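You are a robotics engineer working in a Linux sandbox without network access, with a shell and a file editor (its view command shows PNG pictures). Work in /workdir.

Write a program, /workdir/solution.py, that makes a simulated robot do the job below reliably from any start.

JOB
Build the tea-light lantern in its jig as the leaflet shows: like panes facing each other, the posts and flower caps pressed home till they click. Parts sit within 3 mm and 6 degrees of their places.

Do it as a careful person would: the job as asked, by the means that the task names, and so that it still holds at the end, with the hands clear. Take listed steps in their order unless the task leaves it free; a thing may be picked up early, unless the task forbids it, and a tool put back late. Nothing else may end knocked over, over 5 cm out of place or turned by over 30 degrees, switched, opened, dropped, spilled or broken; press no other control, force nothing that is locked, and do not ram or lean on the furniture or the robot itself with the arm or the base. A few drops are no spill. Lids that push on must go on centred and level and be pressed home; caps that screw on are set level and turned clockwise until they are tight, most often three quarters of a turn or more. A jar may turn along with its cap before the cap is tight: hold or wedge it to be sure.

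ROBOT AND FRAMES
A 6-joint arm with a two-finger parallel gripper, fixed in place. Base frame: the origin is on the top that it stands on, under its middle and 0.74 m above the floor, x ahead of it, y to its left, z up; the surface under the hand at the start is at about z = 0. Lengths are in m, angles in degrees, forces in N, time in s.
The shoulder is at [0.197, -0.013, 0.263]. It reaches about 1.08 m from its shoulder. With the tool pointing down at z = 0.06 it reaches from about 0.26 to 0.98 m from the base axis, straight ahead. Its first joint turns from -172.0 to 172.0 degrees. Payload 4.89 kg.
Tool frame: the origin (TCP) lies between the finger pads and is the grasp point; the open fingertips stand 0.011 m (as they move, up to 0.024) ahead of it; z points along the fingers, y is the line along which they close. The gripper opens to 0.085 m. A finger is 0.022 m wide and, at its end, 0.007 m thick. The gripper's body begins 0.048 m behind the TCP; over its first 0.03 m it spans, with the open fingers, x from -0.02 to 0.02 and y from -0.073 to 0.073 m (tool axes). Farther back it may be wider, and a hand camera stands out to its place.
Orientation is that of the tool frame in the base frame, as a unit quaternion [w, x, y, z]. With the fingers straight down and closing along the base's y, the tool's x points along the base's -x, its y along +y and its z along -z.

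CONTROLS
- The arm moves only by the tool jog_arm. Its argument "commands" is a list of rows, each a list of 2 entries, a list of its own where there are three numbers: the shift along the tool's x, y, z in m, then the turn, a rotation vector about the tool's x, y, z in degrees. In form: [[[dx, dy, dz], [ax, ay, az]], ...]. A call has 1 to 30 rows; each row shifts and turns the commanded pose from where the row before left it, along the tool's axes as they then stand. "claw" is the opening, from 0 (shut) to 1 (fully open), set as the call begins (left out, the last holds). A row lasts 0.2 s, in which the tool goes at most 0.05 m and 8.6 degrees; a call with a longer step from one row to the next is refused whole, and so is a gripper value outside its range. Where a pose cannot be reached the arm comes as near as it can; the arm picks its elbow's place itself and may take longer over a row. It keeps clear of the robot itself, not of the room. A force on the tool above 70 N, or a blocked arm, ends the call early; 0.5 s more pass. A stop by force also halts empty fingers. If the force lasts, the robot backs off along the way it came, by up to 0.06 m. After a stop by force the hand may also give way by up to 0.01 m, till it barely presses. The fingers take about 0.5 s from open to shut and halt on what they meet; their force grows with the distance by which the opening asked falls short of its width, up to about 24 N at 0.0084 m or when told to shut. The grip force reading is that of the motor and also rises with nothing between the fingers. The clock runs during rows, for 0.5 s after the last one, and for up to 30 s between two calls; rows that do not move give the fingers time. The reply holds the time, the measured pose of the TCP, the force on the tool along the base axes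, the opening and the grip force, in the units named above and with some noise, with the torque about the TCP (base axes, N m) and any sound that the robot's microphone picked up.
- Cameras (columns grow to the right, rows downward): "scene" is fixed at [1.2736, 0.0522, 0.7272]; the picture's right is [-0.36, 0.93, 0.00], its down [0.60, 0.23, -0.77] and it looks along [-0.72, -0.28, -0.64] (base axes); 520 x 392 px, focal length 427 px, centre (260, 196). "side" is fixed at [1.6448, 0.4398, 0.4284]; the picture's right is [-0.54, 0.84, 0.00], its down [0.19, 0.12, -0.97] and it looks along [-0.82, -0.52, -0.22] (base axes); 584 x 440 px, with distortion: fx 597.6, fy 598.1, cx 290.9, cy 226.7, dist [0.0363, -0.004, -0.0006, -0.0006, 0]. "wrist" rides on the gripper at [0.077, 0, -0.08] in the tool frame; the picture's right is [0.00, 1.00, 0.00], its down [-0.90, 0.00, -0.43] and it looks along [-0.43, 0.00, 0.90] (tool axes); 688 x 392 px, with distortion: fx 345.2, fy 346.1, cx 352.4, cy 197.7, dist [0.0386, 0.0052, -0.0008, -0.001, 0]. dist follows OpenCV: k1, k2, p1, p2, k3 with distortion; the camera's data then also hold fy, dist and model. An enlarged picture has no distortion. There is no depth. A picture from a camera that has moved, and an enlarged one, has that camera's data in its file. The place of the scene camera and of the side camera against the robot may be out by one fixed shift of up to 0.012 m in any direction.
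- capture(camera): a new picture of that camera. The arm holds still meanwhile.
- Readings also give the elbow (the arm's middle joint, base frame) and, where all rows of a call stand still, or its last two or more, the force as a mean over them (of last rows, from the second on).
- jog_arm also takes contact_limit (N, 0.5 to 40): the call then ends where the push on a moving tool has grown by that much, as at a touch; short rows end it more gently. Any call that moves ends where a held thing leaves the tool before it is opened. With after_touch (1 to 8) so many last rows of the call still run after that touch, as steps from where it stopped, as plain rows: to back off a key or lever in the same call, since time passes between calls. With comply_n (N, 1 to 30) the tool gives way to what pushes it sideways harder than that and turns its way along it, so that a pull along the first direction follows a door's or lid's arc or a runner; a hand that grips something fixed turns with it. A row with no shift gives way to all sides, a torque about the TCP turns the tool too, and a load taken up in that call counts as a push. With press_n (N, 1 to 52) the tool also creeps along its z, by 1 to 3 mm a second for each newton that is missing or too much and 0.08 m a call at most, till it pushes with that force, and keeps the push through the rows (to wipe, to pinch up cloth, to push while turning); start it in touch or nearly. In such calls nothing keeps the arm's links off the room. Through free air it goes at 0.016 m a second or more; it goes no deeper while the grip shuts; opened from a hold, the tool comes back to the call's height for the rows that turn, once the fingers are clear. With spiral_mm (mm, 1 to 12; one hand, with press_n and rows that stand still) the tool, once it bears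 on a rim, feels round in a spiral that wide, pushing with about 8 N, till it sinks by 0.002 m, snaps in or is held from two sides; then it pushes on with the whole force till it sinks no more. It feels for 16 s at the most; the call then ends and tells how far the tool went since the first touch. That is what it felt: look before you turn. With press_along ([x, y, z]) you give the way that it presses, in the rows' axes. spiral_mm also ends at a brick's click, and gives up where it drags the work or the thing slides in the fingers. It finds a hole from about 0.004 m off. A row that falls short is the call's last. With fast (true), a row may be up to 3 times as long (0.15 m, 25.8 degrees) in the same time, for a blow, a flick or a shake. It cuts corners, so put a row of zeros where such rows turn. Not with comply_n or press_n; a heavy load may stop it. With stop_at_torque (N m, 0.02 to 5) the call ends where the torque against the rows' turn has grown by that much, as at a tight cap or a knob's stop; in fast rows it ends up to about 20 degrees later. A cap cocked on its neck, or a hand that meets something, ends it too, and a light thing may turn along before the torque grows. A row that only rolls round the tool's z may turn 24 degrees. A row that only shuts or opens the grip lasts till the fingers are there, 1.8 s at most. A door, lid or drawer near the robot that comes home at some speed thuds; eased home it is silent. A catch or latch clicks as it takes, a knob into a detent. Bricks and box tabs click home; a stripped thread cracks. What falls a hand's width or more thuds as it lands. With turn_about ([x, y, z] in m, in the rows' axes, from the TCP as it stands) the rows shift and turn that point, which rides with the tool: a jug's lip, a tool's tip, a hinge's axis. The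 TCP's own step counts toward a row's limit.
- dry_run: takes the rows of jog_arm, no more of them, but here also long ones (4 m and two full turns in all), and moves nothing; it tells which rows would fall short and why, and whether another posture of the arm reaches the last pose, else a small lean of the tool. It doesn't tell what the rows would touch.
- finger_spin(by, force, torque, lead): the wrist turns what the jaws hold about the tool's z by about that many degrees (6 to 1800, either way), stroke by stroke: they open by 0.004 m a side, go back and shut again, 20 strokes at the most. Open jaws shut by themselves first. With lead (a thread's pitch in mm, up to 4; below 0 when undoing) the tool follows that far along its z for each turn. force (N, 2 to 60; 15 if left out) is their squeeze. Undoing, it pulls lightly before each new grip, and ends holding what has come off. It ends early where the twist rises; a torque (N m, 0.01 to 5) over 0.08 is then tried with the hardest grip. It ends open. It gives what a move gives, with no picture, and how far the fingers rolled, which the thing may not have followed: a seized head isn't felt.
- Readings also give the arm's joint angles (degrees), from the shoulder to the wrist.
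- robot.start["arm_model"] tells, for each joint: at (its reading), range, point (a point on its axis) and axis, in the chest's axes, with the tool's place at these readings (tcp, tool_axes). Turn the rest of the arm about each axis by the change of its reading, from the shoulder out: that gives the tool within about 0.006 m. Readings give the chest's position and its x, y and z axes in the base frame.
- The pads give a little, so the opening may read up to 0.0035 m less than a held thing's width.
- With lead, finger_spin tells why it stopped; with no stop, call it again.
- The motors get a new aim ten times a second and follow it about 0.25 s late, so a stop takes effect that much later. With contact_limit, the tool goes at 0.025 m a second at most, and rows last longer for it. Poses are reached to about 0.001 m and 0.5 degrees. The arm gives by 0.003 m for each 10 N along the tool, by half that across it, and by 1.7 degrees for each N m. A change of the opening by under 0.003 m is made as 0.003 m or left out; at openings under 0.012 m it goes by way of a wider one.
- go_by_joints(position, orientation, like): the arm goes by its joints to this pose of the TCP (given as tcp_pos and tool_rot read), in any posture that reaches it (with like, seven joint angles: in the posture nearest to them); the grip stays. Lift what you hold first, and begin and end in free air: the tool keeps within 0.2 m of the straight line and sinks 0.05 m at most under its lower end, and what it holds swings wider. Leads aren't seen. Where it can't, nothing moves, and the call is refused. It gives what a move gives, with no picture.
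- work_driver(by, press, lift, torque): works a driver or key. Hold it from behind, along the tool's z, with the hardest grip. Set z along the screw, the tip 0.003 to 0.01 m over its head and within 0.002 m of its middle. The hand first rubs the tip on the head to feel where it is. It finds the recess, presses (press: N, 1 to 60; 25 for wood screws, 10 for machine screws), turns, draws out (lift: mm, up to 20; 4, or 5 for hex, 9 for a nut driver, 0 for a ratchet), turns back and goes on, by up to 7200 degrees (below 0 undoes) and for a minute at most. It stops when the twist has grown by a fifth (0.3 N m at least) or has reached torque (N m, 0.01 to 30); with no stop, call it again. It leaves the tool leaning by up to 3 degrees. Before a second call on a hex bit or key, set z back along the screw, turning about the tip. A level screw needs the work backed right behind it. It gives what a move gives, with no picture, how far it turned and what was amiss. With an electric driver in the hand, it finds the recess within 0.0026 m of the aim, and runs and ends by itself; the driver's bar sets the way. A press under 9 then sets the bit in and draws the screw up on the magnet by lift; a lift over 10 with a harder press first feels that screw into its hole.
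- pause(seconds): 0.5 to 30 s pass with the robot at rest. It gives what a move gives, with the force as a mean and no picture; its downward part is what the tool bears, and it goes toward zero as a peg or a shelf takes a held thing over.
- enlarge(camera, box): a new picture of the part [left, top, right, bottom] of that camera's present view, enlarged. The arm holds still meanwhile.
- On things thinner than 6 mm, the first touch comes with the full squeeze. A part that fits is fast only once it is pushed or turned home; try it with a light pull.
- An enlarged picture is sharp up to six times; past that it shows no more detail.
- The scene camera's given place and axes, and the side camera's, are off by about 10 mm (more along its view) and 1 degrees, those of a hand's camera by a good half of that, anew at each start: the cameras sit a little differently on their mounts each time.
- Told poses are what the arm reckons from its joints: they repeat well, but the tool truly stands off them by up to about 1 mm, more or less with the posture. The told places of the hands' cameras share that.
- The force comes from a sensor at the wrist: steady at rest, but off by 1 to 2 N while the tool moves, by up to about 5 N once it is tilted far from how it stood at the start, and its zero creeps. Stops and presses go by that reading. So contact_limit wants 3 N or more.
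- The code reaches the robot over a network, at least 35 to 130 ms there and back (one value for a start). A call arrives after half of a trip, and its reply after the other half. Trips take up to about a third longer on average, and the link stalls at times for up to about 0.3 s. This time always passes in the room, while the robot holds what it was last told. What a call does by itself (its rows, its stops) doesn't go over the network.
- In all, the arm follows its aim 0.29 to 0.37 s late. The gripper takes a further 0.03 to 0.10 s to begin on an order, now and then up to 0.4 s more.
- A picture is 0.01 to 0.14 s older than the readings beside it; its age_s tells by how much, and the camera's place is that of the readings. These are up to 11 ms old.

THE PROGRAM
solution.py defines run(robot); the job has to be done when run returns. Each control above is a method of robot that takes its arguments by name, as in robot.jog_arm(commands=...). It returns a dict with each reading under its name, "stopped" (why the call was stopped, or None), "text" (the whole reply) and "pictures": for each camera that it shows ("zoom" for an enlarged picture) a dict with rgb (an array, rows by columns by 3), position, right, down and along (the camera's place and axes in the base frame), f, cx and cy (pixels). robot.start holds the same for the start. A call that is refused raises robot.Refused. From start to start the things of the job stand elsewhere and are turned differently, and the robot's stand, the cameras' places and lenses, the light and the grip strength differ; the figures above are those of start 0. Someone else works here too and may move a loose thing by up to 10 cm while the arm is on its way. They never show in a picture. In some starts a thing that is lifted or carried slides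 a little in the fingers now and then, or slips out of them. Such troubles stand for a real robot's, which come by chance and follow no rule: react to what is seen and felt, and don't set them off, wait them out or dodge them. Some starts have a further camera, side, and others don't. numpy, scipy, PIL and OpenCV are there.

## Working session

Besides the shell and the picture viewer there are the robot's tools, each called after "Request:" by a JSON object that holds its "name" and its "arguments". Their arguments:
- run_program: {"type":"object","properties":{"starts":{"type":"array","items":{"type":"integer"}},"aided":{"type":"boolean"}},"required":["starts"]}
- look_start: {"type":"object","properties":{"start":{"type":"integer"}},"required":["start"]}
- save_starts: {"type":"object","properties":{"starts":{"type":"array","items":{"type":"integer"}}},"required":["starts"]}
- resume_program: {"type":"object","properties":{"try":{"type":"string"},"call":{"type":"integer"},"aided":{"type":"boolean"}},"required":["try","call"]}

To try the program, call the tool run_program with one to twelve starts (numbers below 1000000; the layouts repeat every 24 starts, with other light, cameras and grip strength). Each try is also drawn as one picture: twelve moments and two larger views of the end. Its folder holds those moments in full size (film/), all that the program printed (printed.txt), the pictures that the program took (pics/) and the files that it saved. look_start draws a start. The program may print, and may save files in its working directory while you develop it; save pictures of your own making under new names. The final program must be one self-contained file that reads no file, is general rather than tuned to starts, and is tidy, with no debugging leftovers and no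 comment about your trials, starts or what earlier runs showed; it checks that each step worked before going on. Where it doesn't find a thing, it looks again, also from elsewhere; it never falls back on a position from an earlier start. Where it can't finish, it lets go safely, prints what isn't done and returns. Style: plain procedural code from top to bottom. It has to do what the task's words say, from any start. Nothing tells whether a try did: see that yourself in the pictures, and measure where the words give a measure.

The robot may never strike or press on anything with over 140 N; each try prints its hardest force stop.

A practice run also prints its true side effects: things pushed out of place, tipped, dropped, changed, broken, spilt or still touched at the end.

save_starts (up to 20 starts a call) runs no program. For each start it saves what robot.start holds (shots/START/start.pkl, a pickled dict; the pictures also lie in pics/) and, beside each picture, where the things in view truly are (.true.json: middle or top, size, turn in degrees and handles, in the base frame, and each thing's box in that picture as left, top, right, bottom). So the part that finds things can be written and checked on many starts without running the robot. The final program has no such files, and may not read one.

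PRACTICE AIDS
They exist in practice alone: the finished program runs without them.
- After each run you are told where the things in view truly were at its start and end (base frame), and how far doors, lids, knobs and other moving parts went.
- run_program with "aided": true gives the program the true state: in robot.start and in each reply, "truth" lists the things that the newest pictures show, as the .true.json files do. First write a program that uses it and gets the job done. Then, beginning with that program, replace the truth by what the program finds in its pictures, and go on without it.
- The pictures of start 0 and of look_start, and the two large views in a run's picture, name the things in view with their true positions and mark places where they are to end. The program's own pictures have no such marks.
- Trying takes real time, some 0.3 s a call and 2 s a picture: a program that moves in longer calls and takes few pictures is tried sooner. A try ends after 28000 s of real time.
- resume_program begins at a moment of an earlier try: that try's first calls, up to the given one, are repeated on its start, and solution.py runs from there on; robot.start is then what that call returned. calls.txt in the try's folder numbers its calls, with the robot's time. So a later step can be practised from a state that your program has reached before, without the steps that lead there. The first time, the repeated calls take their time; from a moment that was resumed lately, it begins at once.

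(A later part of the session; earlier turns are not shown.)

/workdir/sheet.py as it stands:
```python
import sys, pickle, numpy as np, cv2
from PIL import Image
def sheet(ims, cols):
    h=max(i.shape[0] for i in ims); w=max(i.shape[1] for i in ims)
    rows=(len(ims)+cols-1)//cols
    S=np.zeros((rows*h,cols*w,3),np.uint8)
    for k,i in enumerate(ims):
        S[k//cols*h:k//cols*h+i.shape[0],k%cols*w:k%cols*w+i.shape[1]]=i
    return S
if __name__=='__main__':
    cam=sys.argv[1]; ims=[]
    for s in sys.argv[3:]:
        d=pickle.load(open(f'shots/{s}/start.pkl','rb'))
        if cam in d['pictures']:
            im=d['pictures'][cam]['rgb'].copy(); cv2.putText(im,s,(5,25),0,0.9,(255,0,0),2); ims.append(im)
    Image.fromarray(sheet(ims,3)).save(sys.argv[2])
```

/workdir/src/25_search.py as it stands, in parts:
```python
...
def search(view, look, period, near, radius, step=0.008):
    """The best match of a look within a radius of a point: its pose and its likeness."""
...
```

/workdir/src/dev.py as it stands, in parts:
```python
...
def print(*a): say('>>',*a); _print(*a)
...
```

Request:
{"name": "run_program", "arguments": {"starts": [3,4,6,7,8,9,10,11], "aided": true}}

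```text
start 3: the program ran to its end; ended at 493 s after 326 calls; force stops 0; side effects: none; picture: runs/018_start3/film.png
truly, at the start (base frame, m): brass cup middle [0.364, -0.585, 0.006], turned -99.0 degrees; pink tea light middle [0.043, -0.666, 0.008], turned -97.0 degrees; orange pane middle [0.354, -0.836, 0.054], turned -112.0 degrees; blue pane middle [0.311, -0.943, 0.054], turned -112.0 degrees; orange pane middle [0.364, -0.964, 0.054], turned -112.0 degrees; blue pane middle [0.407, -0.857, 0.054], turned -112.0 degrees; roof frame middle [0.155, -0.288, 0.011], turned 85.0 degrees; corner post middle [0.077, -0.747, 0.068], turned -73.0 degrees; corner post middle [0.093, -0.799, 0.068], turned -73.0 degrees; corner post middle [0.109, -0.852, 0.068], turned -73.0 degrees; corner post middle [0.125, -0.905, 0.068], turned -73.0 degrees; flower cap middle [0.296, -0.265, 0.026], turned -106.0 degrees; flower cap middle [0.346, -0.279, 0.026], turned -56.0 degrees; flower cap middle [0.396, -0.294, 0.026], turned -6.0 degrees; flower cap middle [0.445, -0.308, 0.026], turned 44.0 degrees; leaflet middle [0.565, -0.607, 0.133], turned -89.0 degrees
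truly, at the end (base frame, m): brass cup middle [0.236, -0.6, 0.033], turned -115.0 degrees; pink tea light middle [0.236, -0.601, 0.037], turned -71.0 degrees; orange pane middle [0.236, -0.553, 0.075], turned 180.0 degrees; blue pane middle [0.283, -0.601, 0.075], turned -90.0 degrees; orange pane middle [0.235, -0.649, 0.075], turned 180.0 degrees; blue pane middle [0.187, -0.6, 0.075], turned 89.0 degrees; roof frame middle [0.235, -0.601, 0.136], turned 90.0 degrees; corner post middle [0.188, -0.552, 0.075], turned -90.0 degrees; corner post middle [0.284, -0.553, 0.075], turned -91.0 degrees; corner post middle [0.187, -0.648, 0.075], turned -90.0 degrees; corner post middle [0.283, -0.649, 0.075], turned -90.0 degrees; flower cap middle [0.284, -0.553, 0.144], turned -105.0 degrees; flower cap middle [0.188, -0.553, 0.144], turned -55.0 degrees; flower cap middle [0.187, -0.649, 0.144], turned -5.0 degrees; flower cap middle [0.283, -0.649, 0.144], turned 15.0 degrees; lantern foot middle [0.235, -0.6, 0.02], turned -90.0 degrees
tea light: the tea light is not where it was seen
The lantern is built.

start 4: the program ran to its end; ended at 468 s after 320 calls; force stops 0; side effects: none; picture: runs/018_start4/film.png
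truly, at the start (base frame, m): brass cup middle [0.708, -0.192, 0.006], turned 113.0 degrees; pink tea light middle [0.751, -0.099, 0.008], turned 116.0 degrees; orange pane middle [0.34, -0.332, 0.054], turned -150.0 degrees; blue pane middle [0.241, -0.39, 0.054], turned -150.0 degrees; orange pane middle [0.27, -0.439, 0.054], turned -150.0 degrees; blue pane middle [0.369, -0.381, 0.054], turned -150.0 degrees; roof frame middle [0.783, -0.421, 0.011], turned 94.0 degrees; corner post middle [0.474, -0.085, 0.068], turned -155.0 degrees; corner post middle [0.424, -0.108, 0.068], turned -155.0 degrees; corner post middle [0.374, -0.131, 0.068], turned -155.0 degrees; corner post middle [0.324, -0.155, 0.068], turned -155.0 degrees; flower cap middle [0.965, -0.148, 0.026], turned 168.0 degrees; flower cap middle [0.955, -0.199, 0.026], turned -142.0 degrees; flower cap middle [0.944, -0.25, 0.026], turned -92.0 degrees; flower cap middle [0.933, -0.301, 0.026], turned -42.0 degrees; lantern foot middle [0.55, -0.285, 0.02], turned 180.0 degrees
truly, at the end (base frame, m): brass cup middle [0.55, -0.285, 0.033], turned 99.0 degrees; pink tea light middle [0.549, -0.285, 0.037], turned 117.0 degrees; orange pane middle [0.549, -0.238, 0.075], turned 180.0 degrees; blue pane middle [0.597, -0.284, 0.075], turned -90.0 degrees; orange pane middle [0.55, -0.333, 0.075], turned 180.0 degrees; blue pane middle [0.502, -0.285, 0.075], turned -90.0 degrees; roof frame middle [0.55, -0.285, 0.136], turned 89.0 degrees; corner post middle [0.598, -0.237, 0.075], turned -180.0 degrees; corner post middle [0.502, -0.237, 0.075], turned -180.0 degrees; corner post middle [0.502, -0.333, 0.075], turned 180.0 degrees; corner post middle [0.598, -0.333, 0.075], turned -180.0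 degrees; flower cap middle [0.597, -0.334, 0.144], turned -180.0 degrees; flower cap middle [0.501, -0.333, 0.144], turned -161.0 degrees; flower cap middle [0.502, -0.237, 0.144], turned -110.0 degrees; flower cap middle [0.598, -0.238, 0.144], turned -61.0 degrees; lantern foot middle [0.55, -0.285, 0.02], turned 180.0 degrees
The lantern is built.

start 6: the program ran to its end; ended at 503 s after 323 calls; force stops 0; side effects: none; picture: runs/018_start6/film.png
truly, at the start (base frame, m): brass cup middle [0.408, -0.417, 0.006], turned -55.0 degrees; pink tea light middle [0.271, -0.133, 0.008], turned -59.0 degrees; orange pane middle [0.801, -0.295, 0.054], turned -58.0 degrees; blue pane middle [0.861, -0.393, 0.054], turned -58.0 degrees; orange pane middle [0.91, -0.363, 0.054], turned -58.0 degrees; blue pane middle [0.849, -0.265, 0.054], turned -58.0 degrees; roof frame middle [0.453, -0.137, 0.011], turned -137.0 degrees; corner post middle [0.632, -0.52, 0.068], turned -28.0 degrees; corner post middle [0.68, -0.546, 0.068], turned -28.0 degrees; corner post middle [0.728, -0.572, 0.068], turned -28.0 degrees; corner post middle [0.777, -0.599, 0.068], turned -28.0 degrees; flower cap middle [0.364, 0.054, 0.026], turned -69.0 degrees; flower cap middle [0.412, 0.073, 0.026], turned -19.0 degrees; flower cap middle [0.46, 0.092, 0.026], turned 31.0 degrees; flower cap middle [0.509, 0.111, 0.026], turned 81.0 degrees
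truly, at the end (base frame, m): brass cup middle [0.592, -0.258, 0.033], turned -26.0 degrees; pink tea light middle [0.592, -0.257, 0.037], turned 13.0 degrees; orange pane middle [0.557, -0.224, 0.075], turned -135.0 degrees; blue pane middle [0.625, -0.223, 0.075], turned -45.0 degrees; orange pane middle [0.625, -0.291, 0.075], turned -135.0 degrees; blue pane middle [0.558, -0.293, 0.075], turned -45.0 degrees; roof frame middle [0.59, -0.258, 0.136], turned -135.0 degrees; corner post middle [0.523, -0.258, 0.075], turned -45.0 degrees; corner post middle [0.591, -0.19, 0.075], turned -45.0 degrees; corner post middle [0.591, -0.326, 0.075], turned -45.0 degrees; corner post middle [0.659, -0.258, 0.075], turned -135.0 degrees; flower cap middle [0.658, -0.258, 0.144], turned -59.0 degrees; flower cap middle [0.59, -0.326, 0.144], turned -70.0 degrees; flower cap middle [0.523, -0.258, 0.144], turned -21.0 degrees; flower cap middle [0.591, -0.19, 0.144], turned 30.0 degrees; lantern foot middle [0.591, -0.258, 0.02], turned -45.0 degrees
The lantern is built.

start 7: the program ran to its end; ended at 553 s after 345 calls; force stops 0; side effects: none; picture: runs/018_start7/film.png
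truly, at the start (base frame, m): brass cup middle [0.472, 0.347, 0.006], turned -17.0 degrees; pink tea light middle [0.565, 0.422, 0.008], turned -103.0 degrees; orange pane middle [0.435, 0.005, 0.054], turned -117.0 degrees; blue pane middle [0.383, -0.098, 0.054], turned -117.0 degrees; orange pane middle [0.433, -0.124, 0.054], turned -117.0 degrees; blue pane middle [0.486, -0.021, 0.054], turned -117.0 degrees; roof frame middle [0.772, 0.324, 0.011], turned 106.0 degrees; corner post middle [0.4, 0.181, 0.068], turned -159.0 degrees; corner post middle [0.349, 0.161, 0.068], turned -159.0 degrees; corner post middle [0.297, 0.141, 0.068], turned -159.0 degrees; corner post middle [0.246, 0.121, 0.068], turned -159.0 degrees; flower cap middle [0.748, 0.584, 0.026], turned -138.0 degrees; flower cap middle [0.782, 0.545, 0.026], turned -88.0 degrees; flower cap middle [0.817, 0.506, 0.026], turned -38.0 degrees; flower cap middle [0.852, 0.468, 0.026], turned 12.0 degrees; pane stand middle [0.434, -0.059, 0.013], turned -117.0 degrees
truly, at the end (base frame, m): brass cup middle [0.59, 0.187, 0.033], turned -42.0 degrees; pink tea light middle [0.589, 0.188, 0.037], turned -147.0 degrees; orange pane middle [0.556, 0.221, 0.075], turned -135.0 degrees; blue pane middle [0.625, 0.221, 0.075], turned -45.0 degrees; orange pane middle [0.625, 0.153, 0.075], turned -135.0 degrees; blue pane middle [0.557, 0.153, 0.075], turned -46.0 degrees; roof frame middle [0.591, 0.187, 0.136], turned 135.0 degrees; corner post middle [0.591, 0.255, 0.075], turned -135.0 degrees; corner post middle [0.523, 0.187, 0.075], turned -135.0 degrees; corner post middle [0.591, 0.119, 0.075], turned -135.0 degrees; corner post middle [0.659, 0.187, 0.075], turned -135.0 degrees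; flower cap middle [0.591, 0.255, 0.144], turned 164.0 degrees; flower cap middle [0.523, 0.187, 0.144], turned -130.0 degrees; flower cap middle [0.591, 0.119, 0.144], turned -64.0 degrees; flower cap middle [0.659, 0.187, 0.144], turned 29.0 degrees; lantern foot middle [0.591, 0.187, 0.02], turned -135.0 degrees
cup: the cup is not where it was seen
The lantern is built.

start 8: the program ran to its end; ended at 492 s after 318 calls; force stops 0; side effects: none; picture: runs/018_start8/film.png
truly, at the start (base frame, m): brass cup middle [0.61, 0.001, 0.006], turned 20.0 degrees; pink tea light middle [0.841, 0.001, 0.008], turned -47.0 degrees; orange pane middle [0.339, -0.22, 0.054], turned -170.0 degrees; blue pane middle [0.226, -0.24, 0.054], turned -170.0 degrees; orange pane middle [0.235, -0.296, 0.054], turned -170.0 degrees; blue pane middle [0.348, -0.277, 0.054], turned -170.0 degrees; roof frame middle [0.802, -0.233, 0.011], turned -151.0 degrees; corner post middle [0.435, -0.058, 0.068], turned 151.0 degrees; corner post middle [0.387, -0.031, 0.068], turned 151.0 degrees; corner post middle [0.339, -0.004, 0.068], turned 151.0 degrees; corner post middle [0.291, 0.023, 0.068], turned 151.0 degrees; flower cap middle [0.952, -0.092, 0.026], turned -171.0 degrees; flower cap middle [0.96, -0.144, 0.026], turned -121.0 degrees; flower cap middle [0.968, -0.195, 0.026], turned -71.0 degrees; flower cap middle [0.976, -0.247, 0.026], turned -21.0 degrees; pane stand middle [0.287, -0.258, 0.013], turned -170.0 degrees
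truly, at the end (base frame, m): brass cup middle [0.551, -0.186, 0.033], turned 4.0 degrees; pink tea light middle [0.551, -0.186, 0.037], turned -92.0 degrees; orange pane middle [0.503, -0.185, 0.075], turned -90.0 degrees; blue pane middle [0.551, -0.138, 0.075], turned -179.0 degrees; orange pane middle [0.598, -0.185, 0.075], turned -90.0 degrees; blue pane middle [0.551, -0.234, 0.075], turned -180.0 degrees; roof frame middle [0.55, -0.186, 0.136], turned -180.0 degrees; corner post middle [0.502, -0.138, 0.075], turned -179.0 degrees; corner post middle [0.503, -0.234, 0.075], turned -180.0 degrees; corner post middle [0.599, -0.233, 0.075], turned -180.0 degrees; corner post middle [0.598, -0.137, 0.075], turned -180.0 degrees; flower cap middle [0.502, -0.138, 0.144], turned -150.0 degrees; flower cap middle [0.502, -0.234, 0.144], turned -160.0 degrees; flower cap middle [0.598, -0.234, 0.144], turned -95.0 degrees; flower cap middle [0.598, -0.138, 0.144], turned 1.0 degrees; lantern foot middle [0.55, -0.186, 0.02], turned -180.0 degrees
The lantern is built.

start 9: the program ran to its end; ended at 512 s after 314 calls; force stops 0; side effects: none; picture: runs/018_start9/film.png
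truly, at the start (base frame, m): brass cup middle [0.791, -0.124, 0.006], turned 40.0 degrees; pink tea light middle [0.605, -0.102, 0.008], turned 65.0 degrees; orange pane middle [0.291, -0.339, 0.054], turned -160.0 degrees; blue pane middle [0.182, -0.377, 0.054], turned -160.0 degrees; orange pane middle [0.201, -0.431, 0.054], turned -160.0 degrees; blue pane middle [0.31, -0.392, 0.054], turned -160.0 degrees; roof frame middle [0.758, -0.317, 0.011], turned -58.0 degrees; corner post middle [0.419, -0.071, 0.068], turned -161.0 degrees; corner post middle [0.367, -0.089, 0.068], turned -161.0 degrees; corner post middle [0.315, -0.107, 0.068], turned -161.0 degrees; corner post middle [0.263, -0.125, 0.068], turned -161.0 degrees; flower cap middle [0.932, -0.213, 0.026], turned -178.0 degrees; flower cap middle [0.934, -0.265, 0.026], turned -128.0 degrees; flower cap middle [0.936, -0.317, 0.026], turned -78.0 degrees; flower cap middle [0.937, -0.369, 0.026], turned -28.0 degrees; lantern foot middle [0.55, -0.285, 0.02], turned 180.0 degrees
truly, at the end (base frame, m): brass cup middle [0.551, -0.286, 0.033], turned 9.0 degrees; pink tea light middle [0.551, -0.285, 0.037], turned 34.0 degrees; orange pane middle [0.551, -0.334, 0.075], turned -180.0 degrees; blue pane middle [0.598, -0.286, 0.075], turned -90.0 degrees; orange pane middle [0.551, -0.237, 0.075], turned -180.0 degrees; blue pane middle [0.503, -0.286, 0.075], turned -90.0 degrees; roof frame middle [0.551, -0.285, 0.136], turned -90.0 degrees; corner post middle [0.599, -0.238, 0.075], turned -180.0 degrees; corner post middle [0.503, -0.238, 0.075], turned -180.0 degrees; corner post middle [0.503, -0.334, 0.075], turned -180.0 degrees; corner post middle [0.599, -0.334, 0.075], turned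 -179.0 degrees; flower cap middle [0.599, -0.237, 0.144], turned 165.0 degrees; flower cap middle [0.503, -0.237, 0.144], turned -117.0 degrees; flower cap middle [0.456, -0.388, 0.008], turned 43.0 degrees; flower cap middle [0.938, -0.369, 0.026], turned -28.0 degrees; peg strip middle [0.935, -0.291, 0.014], turned -178.0 degrees
cap: the part slipped out of the fingers
cap: the cap is not where it was seen
cap: the cap is not where it was seen
Stopped: the cap is not where it was seen.

start 10: the program ran to its end; ended at 428 s after 296 calls; force stops 0; side effects: none; picture: runs/018_start10/film.png
truly, at the start (base frame, m): brass cup middle [0.666, -0.038, 0.006], turned 130.0 degrees; pink tea light middle [0.634, -0.167, 0.008], turned 167.0 degrees; orange pane middle [0.38, -0.336, 0.054], turned 168.0 degrees; blue pane middle [0.267, -0.313, 0.054], turned 168.0 degrees; orange pane middle [0.256, -0.368, 0.054], turned 168.0 degrees; blue pane middle [0.368, -0.392, 0.054], turned 168.0 degrees; roof frame middle [0.733, -0.345, 0.011], turned 166.0 degrees; corner post middle [0.428, -0.09, 0.068], turned -155.0 degrees; corner post middle [0.378, -0.113, 0.068], turned -155.0 degrees; corner post middle [0.328, -0.135, 0.068], turned -155.0 degrees; corner post middle [0.278, -0.158, 0.068], turned -155.0 degrees; flower cap middle [0.872, -0.181, 0.026], turned -148.0 degrees; flower cap middle [0.899, -0.225, 0.026], turned -98.0 degrees; flower cap middle [0.927, -0.269, 0.026], turned -48.0 degrees; flower cap middle [0.955, -0.312, 0.026], turned 2.0 degrees; post stand middle [0.353, -0.124, 0.01], turned -155.0 degrees
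truly, at the end (base frame, m): brass cup middle [0.55, -0.286, 0.033], turned 110.0 degrees; pink tea light middle [0.551, -0.285, 0.037], turned 175.0 degrees; orange pane middle [0.551, -0.238, 0.075], turned 180.0 degrees; blue pane middle [0.598, -0.286, 0.075], turned -90.0 degrees; orange pane middle [0.55, -0.333, 0.075], turned -180.0 degrees; blue pane middle [0.502, -0.286, 0.075], turned -90.0 degrees; roof frame middle [0.55, -0.286, 0.136], turned 180.0 degrees; corner post middle [0.502, -0.238, 0.075], turned 180.0 degrees; corner post middle [0.598, -0.238, 0.075], turned 180.0 degrees; corner post middle [0.502, -0.334, 0.075], turned 180.0 degrees; corner post middle [0.598, -0.334, 0.075], turned -90.0 degrees; flower cap middle [0.598, -0.238, 0.144], turned 180.0 degrees; flower cap middle [0.503, -0.244, 0.146], turned -136.0 degrees; flower cap middle [0.927, -0.269, 0.026], turned -48.0 degrees; flower cap middle [0.955, -0.312, 0.026], turned 2.0 degrees; lantern foot middle [0.55, -0.286, 0.02], turned 180.0 degrees
pane: the part slipped out of the fingers
Stopped: the cap does not sit right.

start 11: the program ran to its end; ended at 499 s after 320 calls; force stops 0; side effects: none; picture: runs/018_start11/film.png
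truly, at the start (base frame, m): brass cup middle [0.539, -0.423, 0.006], turned 175.0 degrees; pink tea light middle [0.712, -0.452, 0.008], turned -11.0 degrees; orange pane middle [0.337, -0.371, 0.054], turned 176.0 degrees; blue pane middle [0.222, -0.363, 0.054], turned 176.0 degrees; orange pane middle [0.218, -0.42, 0.054], turned 176.0 degrees; blue pane middle [0.333, -0.427, 0.054], turned 176.0 degrees; roof frame middle [0.677, -0.323, 0.011], turned 83.0 degrees; corner post middle [0.366, -0.232, 0.068], turned 151.0 degrees; corner post middle [0.318, -0.205, 0.068], turned 151.0 degrees; corner post middle [0.27, -0.178, 0.068], turned 151.0 degrees; corner post middle [0.222, -0.151, 0.068], turned 151.0 degrees; flower cap middle [0.882, -0.163, 0.026], turned -143.0 degrees; flower cap middle [0.913, -0.204, 0.026], turned -93.0 degrees; flower cap middle [0.945, -0.246, 0.026], turned -43.0 degrees; flower cap middle [0.976, -0.288, 0.026], turned 7.0 degrees; pane stand middle [0.277, -0.395, 0.013], turned 176.0 degrees
truly, at the end (base frame, m): brass cup middle [0.5, -0.285, 0.033], turned 177.0 degrees; pink tea light middle [0.5, -0.285, 0.037], turned -10.0 degrees; orange pane middle [0.501, -0.238, 0.075], turned -180.0 degrees; blue pane middle [0.549, -0.285, 0.075], turned -90.0 degrees; orange pane middle [0.501, -0.334, 0.075], turned -180.0 degrees; blue pane middle [0.452, -0.286, 0.075], turned -90.0 degrees; roof frame middle [0.5, -0.285, 0.136], turned 90.0 degrees; corner post middle [0.548, -0.237, 0.075], turned -180.0 degrees; corner post middle [0.452, -0.238, 0.075], turned -180.0 degrees; corner post middle [0.453, -0.334, 0.075], turned -180.0 degrees; corner post middle [0.549, -0.333, 0.075], turned 180.0 degrees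; flower cap middle [0.548, -0.237, 0.144], turned -180.0 degrees; flower cap middle [0.452, -0.237, 0.144], turned -114.0 degrees; flower cap middle [0.452, -0.333, 0.144], turned -80.0 degrees; flower cap middle [0.548, -0.333, 0.144], turned 15.0 degrees; lantern foot middle [0.5, -0.285, 0.02], turned -180.0 degrees
The lantern is built.
```

```bash
cd /workdir; python3 rep.py 18 | grep -v "measure_lantern.* 0\.[012]\|is built" | cut -c1-200
```

```text
== 018_start3
tea   76 #19 pick [0.0,-0.0,0.0] [0.0,0.0,-0.0] 0.00 | true-est [85.8,3.1,0.0] t0
tea   76 >> tea light: the tea light is not where it was seen
pane  271 #51 pick [1.3,2.8,0.0] [0.8,-0.0,-0.0] 1.00 | true-est [0.3,-2.5,0.0] t2
== 018_start4
pane  231 #46 measure_load [-0.0,-0.0,-8.3] [0.0,0.2,0.0] 1.00 | true-est [-1.0,-0.1,2.4] t0
cap  400 #78 check [1.7,0.5,0.0] [0.0,0.0,-0.0] 0.68 
cap  454 #86 measure_load [1.3,-0.1,-3.3] [0.0,-0.3,0.0] 0.93 | true-est [-0.7,0.0,-0.4] t2
== 018_start6
  45 #11 look cap 0.49 d107
  48 #12 look cap 0.49 d107
== 018_start7
cup  50 #13 pick [0.0,0.0,0.0] [0.0,0.0,0.0] 0.00 | true-est [24.1,82.8,0.5] t0
cup  50 >> cup: the cup is not where it was seen
post  147 #31 measure_load [-2.6,-0.1,2.9] [0.1,3.6,-0.6] 0.79 | true-est [-1.4,0.5,-3.7] t0
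post  168 set_in spiral False [1.8,-2.2,14.3] 123.1 [-0.6,1.9,5.8]
post  171 #33 measure_load [-0.9,0.1,1.2] [-0.0,0.7,1.0] 0.92 | true-est [-1.7,0.2,-4.2] t3
post  192 set_in spiral False [2.2,0.3,14.4] 121.9 [-4.3,1.5,9.1]
post  208 set_in spiral True [-2.8,-0.2,5.3] 112.2 [0.4,0.5,0.7]
post  227 set_in spiral False [1.7,-0.3,2.7] 109.6 [-2.9,-1.8,7.2]
post  253 #40 measure_load [0.3,-0.3,-2.7] [-0.1,0.9,-0.2] 0.80 | true-est [-2.0,0.2,2.2] t0
post  292 set_in spiral True [0.2,-0.8,-0.3] 114.1 [-0.1,-0.5,1.1]
cap  546 #92 check [1.7,-0.1,0.0] [0.0,0.0,0.0] 1.00 
== 018_start8
post  122 set_in spiral True [-0.7,-0.3,-0.1] 113.0 [0.2,-0.2,2.0]
pane  275 #49 measure_load [-0.0,0.0,-2.9] [0.0,0.2,0.0] 1.00 | true-est [-0.1,0.2,2.6] t0
pane  286 #51 check [-0.4,0.2,0.0] [0.0,0.0,-0.0] 0.33 
== 018_start9
  45 #11 look pane 0.50,cup 0.96 d2,tea 0.94 d0,post 0.80 d3
  49 #12 look pane 0.59,tea 0.95 d1,post 0.79 d4,roof 0.87 d31
post  139 set_in spiral True [-0.2,-0.8,0.3] 113.2 [0.6,0.7,0.8]
post  207 set_in spiral True [0.8,-0.4,0.6] 114.1 [-0.2,0.0,1.5]
post  246 set_in spiral True [0.4,-2.0,0.0] 114.5 [-1.1,0.6,0.4]
pane  334 #58 measure_load [-0.0,0.0,-4.4] [-0.0,0.1,-0.0] 1.00 | true-est [-0.0,-0.3,-1.0] t0
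cap  484 ! thud stopped in row 18: the held thing left the tool; the command [0.5039,-0.3328,0.2002]
cap  484 DROP from [935.0,-315.0,45.0]
cap  484 [([0.599,-0.237,0.144],0),([0.503,-0.237,0.144],0),([0.456,-0.388,0.008],19),([0.938,-0.369,0.026],0)]
cap  484 [([0.599,-0.237,0.144],0),([0.503,-0.237,0.144],0),([0.456,-0.388,0.008],19),([0.938,-0.369,0.026],0)]
cap  484 >> cap: the part slipped out of the fingers
cap  498 #86 pick [0.0,0.0,0.0] [0.0,0.0,-0.0] 0.00 | true-est [49.8,-13.4,-0.0] t0
cap  498 >> cap: the cap is not where it was seen
cap  510 #88 pick [-0.0,-0.0,0.0] [0.0,0.0,0.0] 0.00 | true-est [50.7,-13.9,0.0] t0
cap  510 >> cap: the cap is not where it was seen
cap  510 >> Stopped: the cap is not where it was seen.
== 018_start10
post  116 set_in spiral True [0.7,-0.6,0.3] 112.9 [-0.1,-0.2,1.6]
post  214 set_in spiral True [0.5,-0.4,-0.1] 114.3 [0.1,0.3,1.1]
pane  262 ! None stopped in row 3: the held thing left the tool; the commande [0.2555,-0.3697,0.2118]
pane  262 DROP from [256.0,-371.0,102.0]
pane  262 [([0.551,-0.238,0.075],0),([0.267,-0.313,0.054],2),([0.255,-0.369,0.054],1),([0.368,-0.392,0.054],2),([0.318,-0.352,0.013],0)]
pane  262 [([0.551,-0.238,0.075],0),([0.267,-0.313,0.054],2),([0.255,-0.369,0.054],1),([0.368,-0.392,0.054],2),([0.318,-0.352,0.013],0)]
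pane  262 >> pane: the part slipped out of the fingers
pane  309 #58 measure_load [-0.1,0.0,-7.2] [0.0,4.1,0.0] 1.00 | true-est [1.6,0.1,7.3] t0
pane  312 set_in touch True [0.5,0.4,96.3] 226.2 [-0.4,-0.1,0.7]
pane  315 #60 measure_load [-0.0,-0.0,4.6] [-0.0,-4.4,0.0] 1.00 | true-est [-0.2,0.6,2.6] t4
cap  420 #80 measure_load [5.1,1.9,-6.8] [-0.0,3.7,0.0] 0.60 | true-est [-6.3,-1.0,8.8] t10
cap  426 #82 check [-0.9,0.1,0.0] [0.0,0.0,-0.0] 0.20 
cap  426 >> Stopped: the cap does not sit right.
== 018_start11
post  164 set_in spiral False [-0.1,0.6,-1.8] 110.5 [-2.6,-3.9,7.7]
pane  283 #49 measure_load [-0.0,0.0,-4.4] [-0.0,0.4,-0.0] 1.00 | true-est [-0.4,-0.4,3.8] t0
```

```bash
cd /workdir && python3 off.py 3 18s7:31 33 18s10:58 80 82 18s4:86 18s9:83 86 18s4:46
```

```text
(no output)
```

View /workdir/pics/a.png

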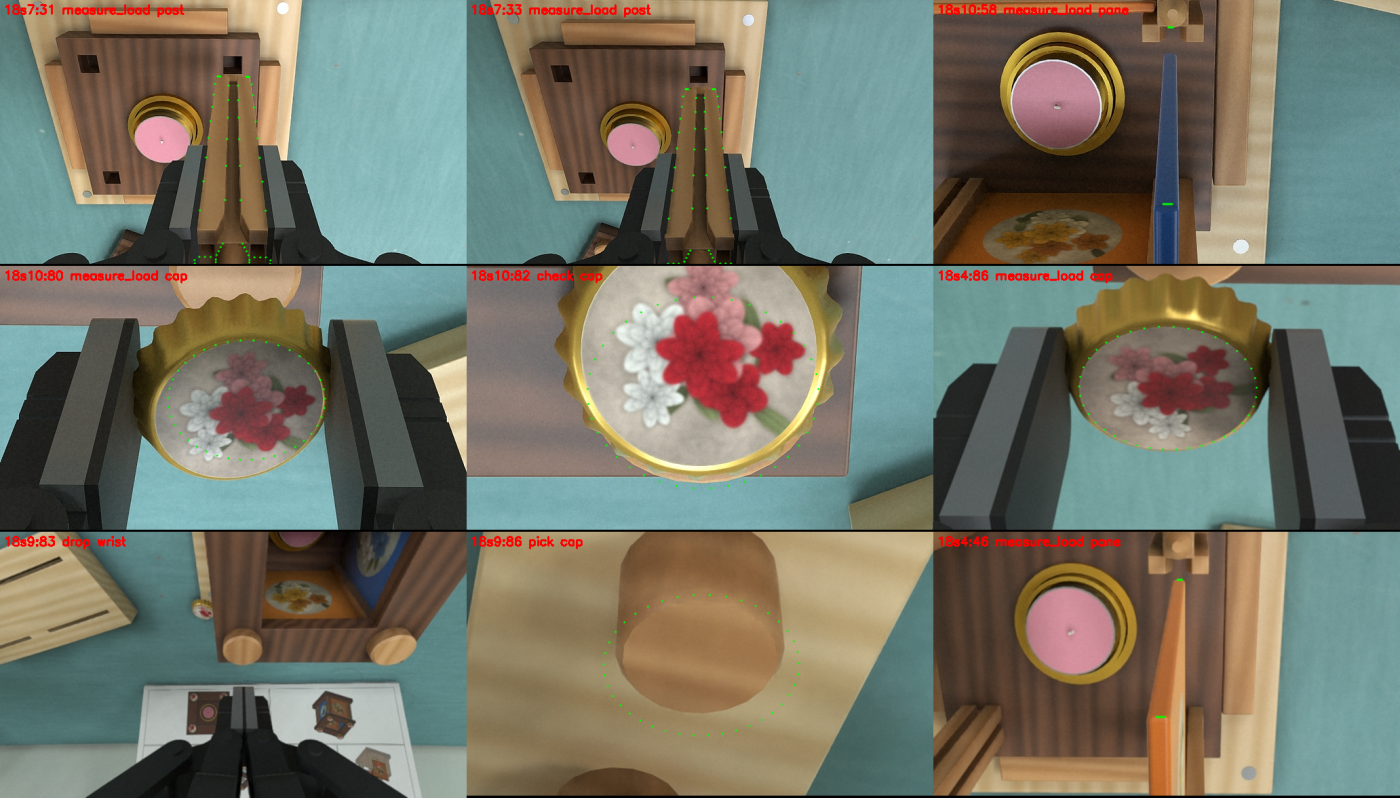

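```bash
cd /workdir && python3 - <<'E'
from off import *
import collections,re
np.set_printoptions(suppress=True,precision=2)
S=collections.defaultdict(list)
for d in glob.glob('runs/01[78]_start*'):
    kind=''
    for l in open(d+'/out.txt'):
        m=re.match(r'\s*\d+ (cup|tea light|post|pane|roof frame|cap) ?(\w*)$',l)
        if m: kind=m.group(1)
        m=re.search(r'#\d+ (pick|measure_load|check) (\[.*?\]) (\[.*?\]) ([\d.]+)(?:.*true-est (\[.*?\]))?',l)
        if m and float(m.group(4))>.3: S[kind,m.group(1)].append(eval(m.group(2))+eval(m.group(3))+(eval(m.group(5)) if m.group(5) else [0,0,0]))
for k in sorted(S):
    a=np.array(S[k]); md=np.median(a,0); sd=1.48*np.median(abs(a-md),0); print(k,len(a),'fit',md[:6],'true-est',md[6:],'sd',sd[6:])
# cap circle: two views of the same cap (pick hover vs. look) not available; use in-hand vs. contact height
for d in sorted(glob.glob('runs/018_start*'))[:4]:
    print([re.search(r'True (\[.*?\])',l).group(1) for l in open(d+'/out.txt') if 'set_in touch' in l][-4:])
E
```

```text
('cap', 'check') 39 fit [0.9 0.  0.  0.  0.  0. ] true-est [0. 0. 0.] sd [0. 0. 0.]
('cap', 'measure_load') 40 fit [ 0.25 -0.1  -0.15  0.   -0.15  0.  ] true-est [-0.7  -0.1   0.25] sd [0.44 0.52 0.37]
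('cap', 'pick') 41 fit [ 0.1 -0.3  0.   0.   0.   0. ] true-est [-0.5  0.   0. ] sd [0.44 0.44 0.  ]
('cup', 'check') 12 fit [-0.1  0.1  0.   0.   0.   0. ] true-est [0. 0. 0.] sd [0. 0. 0.]
('cup', 'measure_load') 12 fit [ 0.35 -0.1  -0.3   0.   -0.25  0.  ] true-est [-0.05  0.1   0.15] sd [0.52 0.44 0.3 ]
('cup', 'pick') 12 fit [-0.1 -0.2  0.   0.   0.   0. ] true-est [-0.05  0.2   0.5 ] sd [0.59 0.59 0.  ]
('pane', 'check') 45 fit [0.2 0.  0.  0.  0.  0. ] true-est [0. 0. 0.] sd [0. 0. 0.]
('pane', 'measure_load') 46 fit [ 0.   0.  -0.5  0.   0.   0. ] true-est [0.  0.  0.5] sd [0.59 0.44 1.26]
('pane', 'pick') 47 fit [ 0.  -0.3  0.   0.1  0.   0. ] true-est [0.2 0.  0. ] sd [0.59 0.59 0.  ]
('post', 'check') 48 fit [0.5 0.  0.  0.  0.  0. ] true-est [0. 0. 0.] sd [0. 0. 0.]
('post', 'measure_load') 50 fit [ 0.4  0.  -0.9  0.1  0.4  0. ] true-est [-1.  0.  1.] sd [0.89 0.52 0.44]
('post', 'pick') 48 fit [ 0.   -0.15  0.    0.    0.    0.  ] true-est [-0.1 -0.1  0.5] sd [0.37 0.67 0.  ]
('roof frame', 'check') 11 fit [ 0.  -0.3  0.   0.   0.   0. ] true-est [0. 0. 0.] sd [0. 0. 0.]
('roof frame', 'measure_load') 11 fit [-0.1  0.   0.2  0.1 -0.1  0.1] true-est [ 0.  -0.2  0.4] sd [0.3  0.89 0.59]
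('roof frame', 'pick') 11 fit [-0.1 -0.2  0.   0.   0.   0. ] true-est [-0.2  0.   0.5] sd [0.59 0.59 0.  ]
('tea light', 'check') 12 fit [-0.3   0.05  0.    0.    0.    0.  ] true-est [0. 0. 0.] sd [0. 0. 0.]
('tea light', 'measure_load') 12 fit [ 0.4 -0.1 -0.7  0.  -0.4  0. ] true-est [-0.5   0.35  0.8 ] sd [1.04 0.22 0.52]
('tea light', 'pick') 12 fit [ 0.1  -0.05  0.    0.    0.    0.  ] true-est [-0.05 -0.1   0.  ] sd [0.52 0.3  0.  ]Traceback (most recent call last):
  File "<stdin>", line 16, in <module>
AttributeError: 'NoneType' object has no attribute 'group'
```

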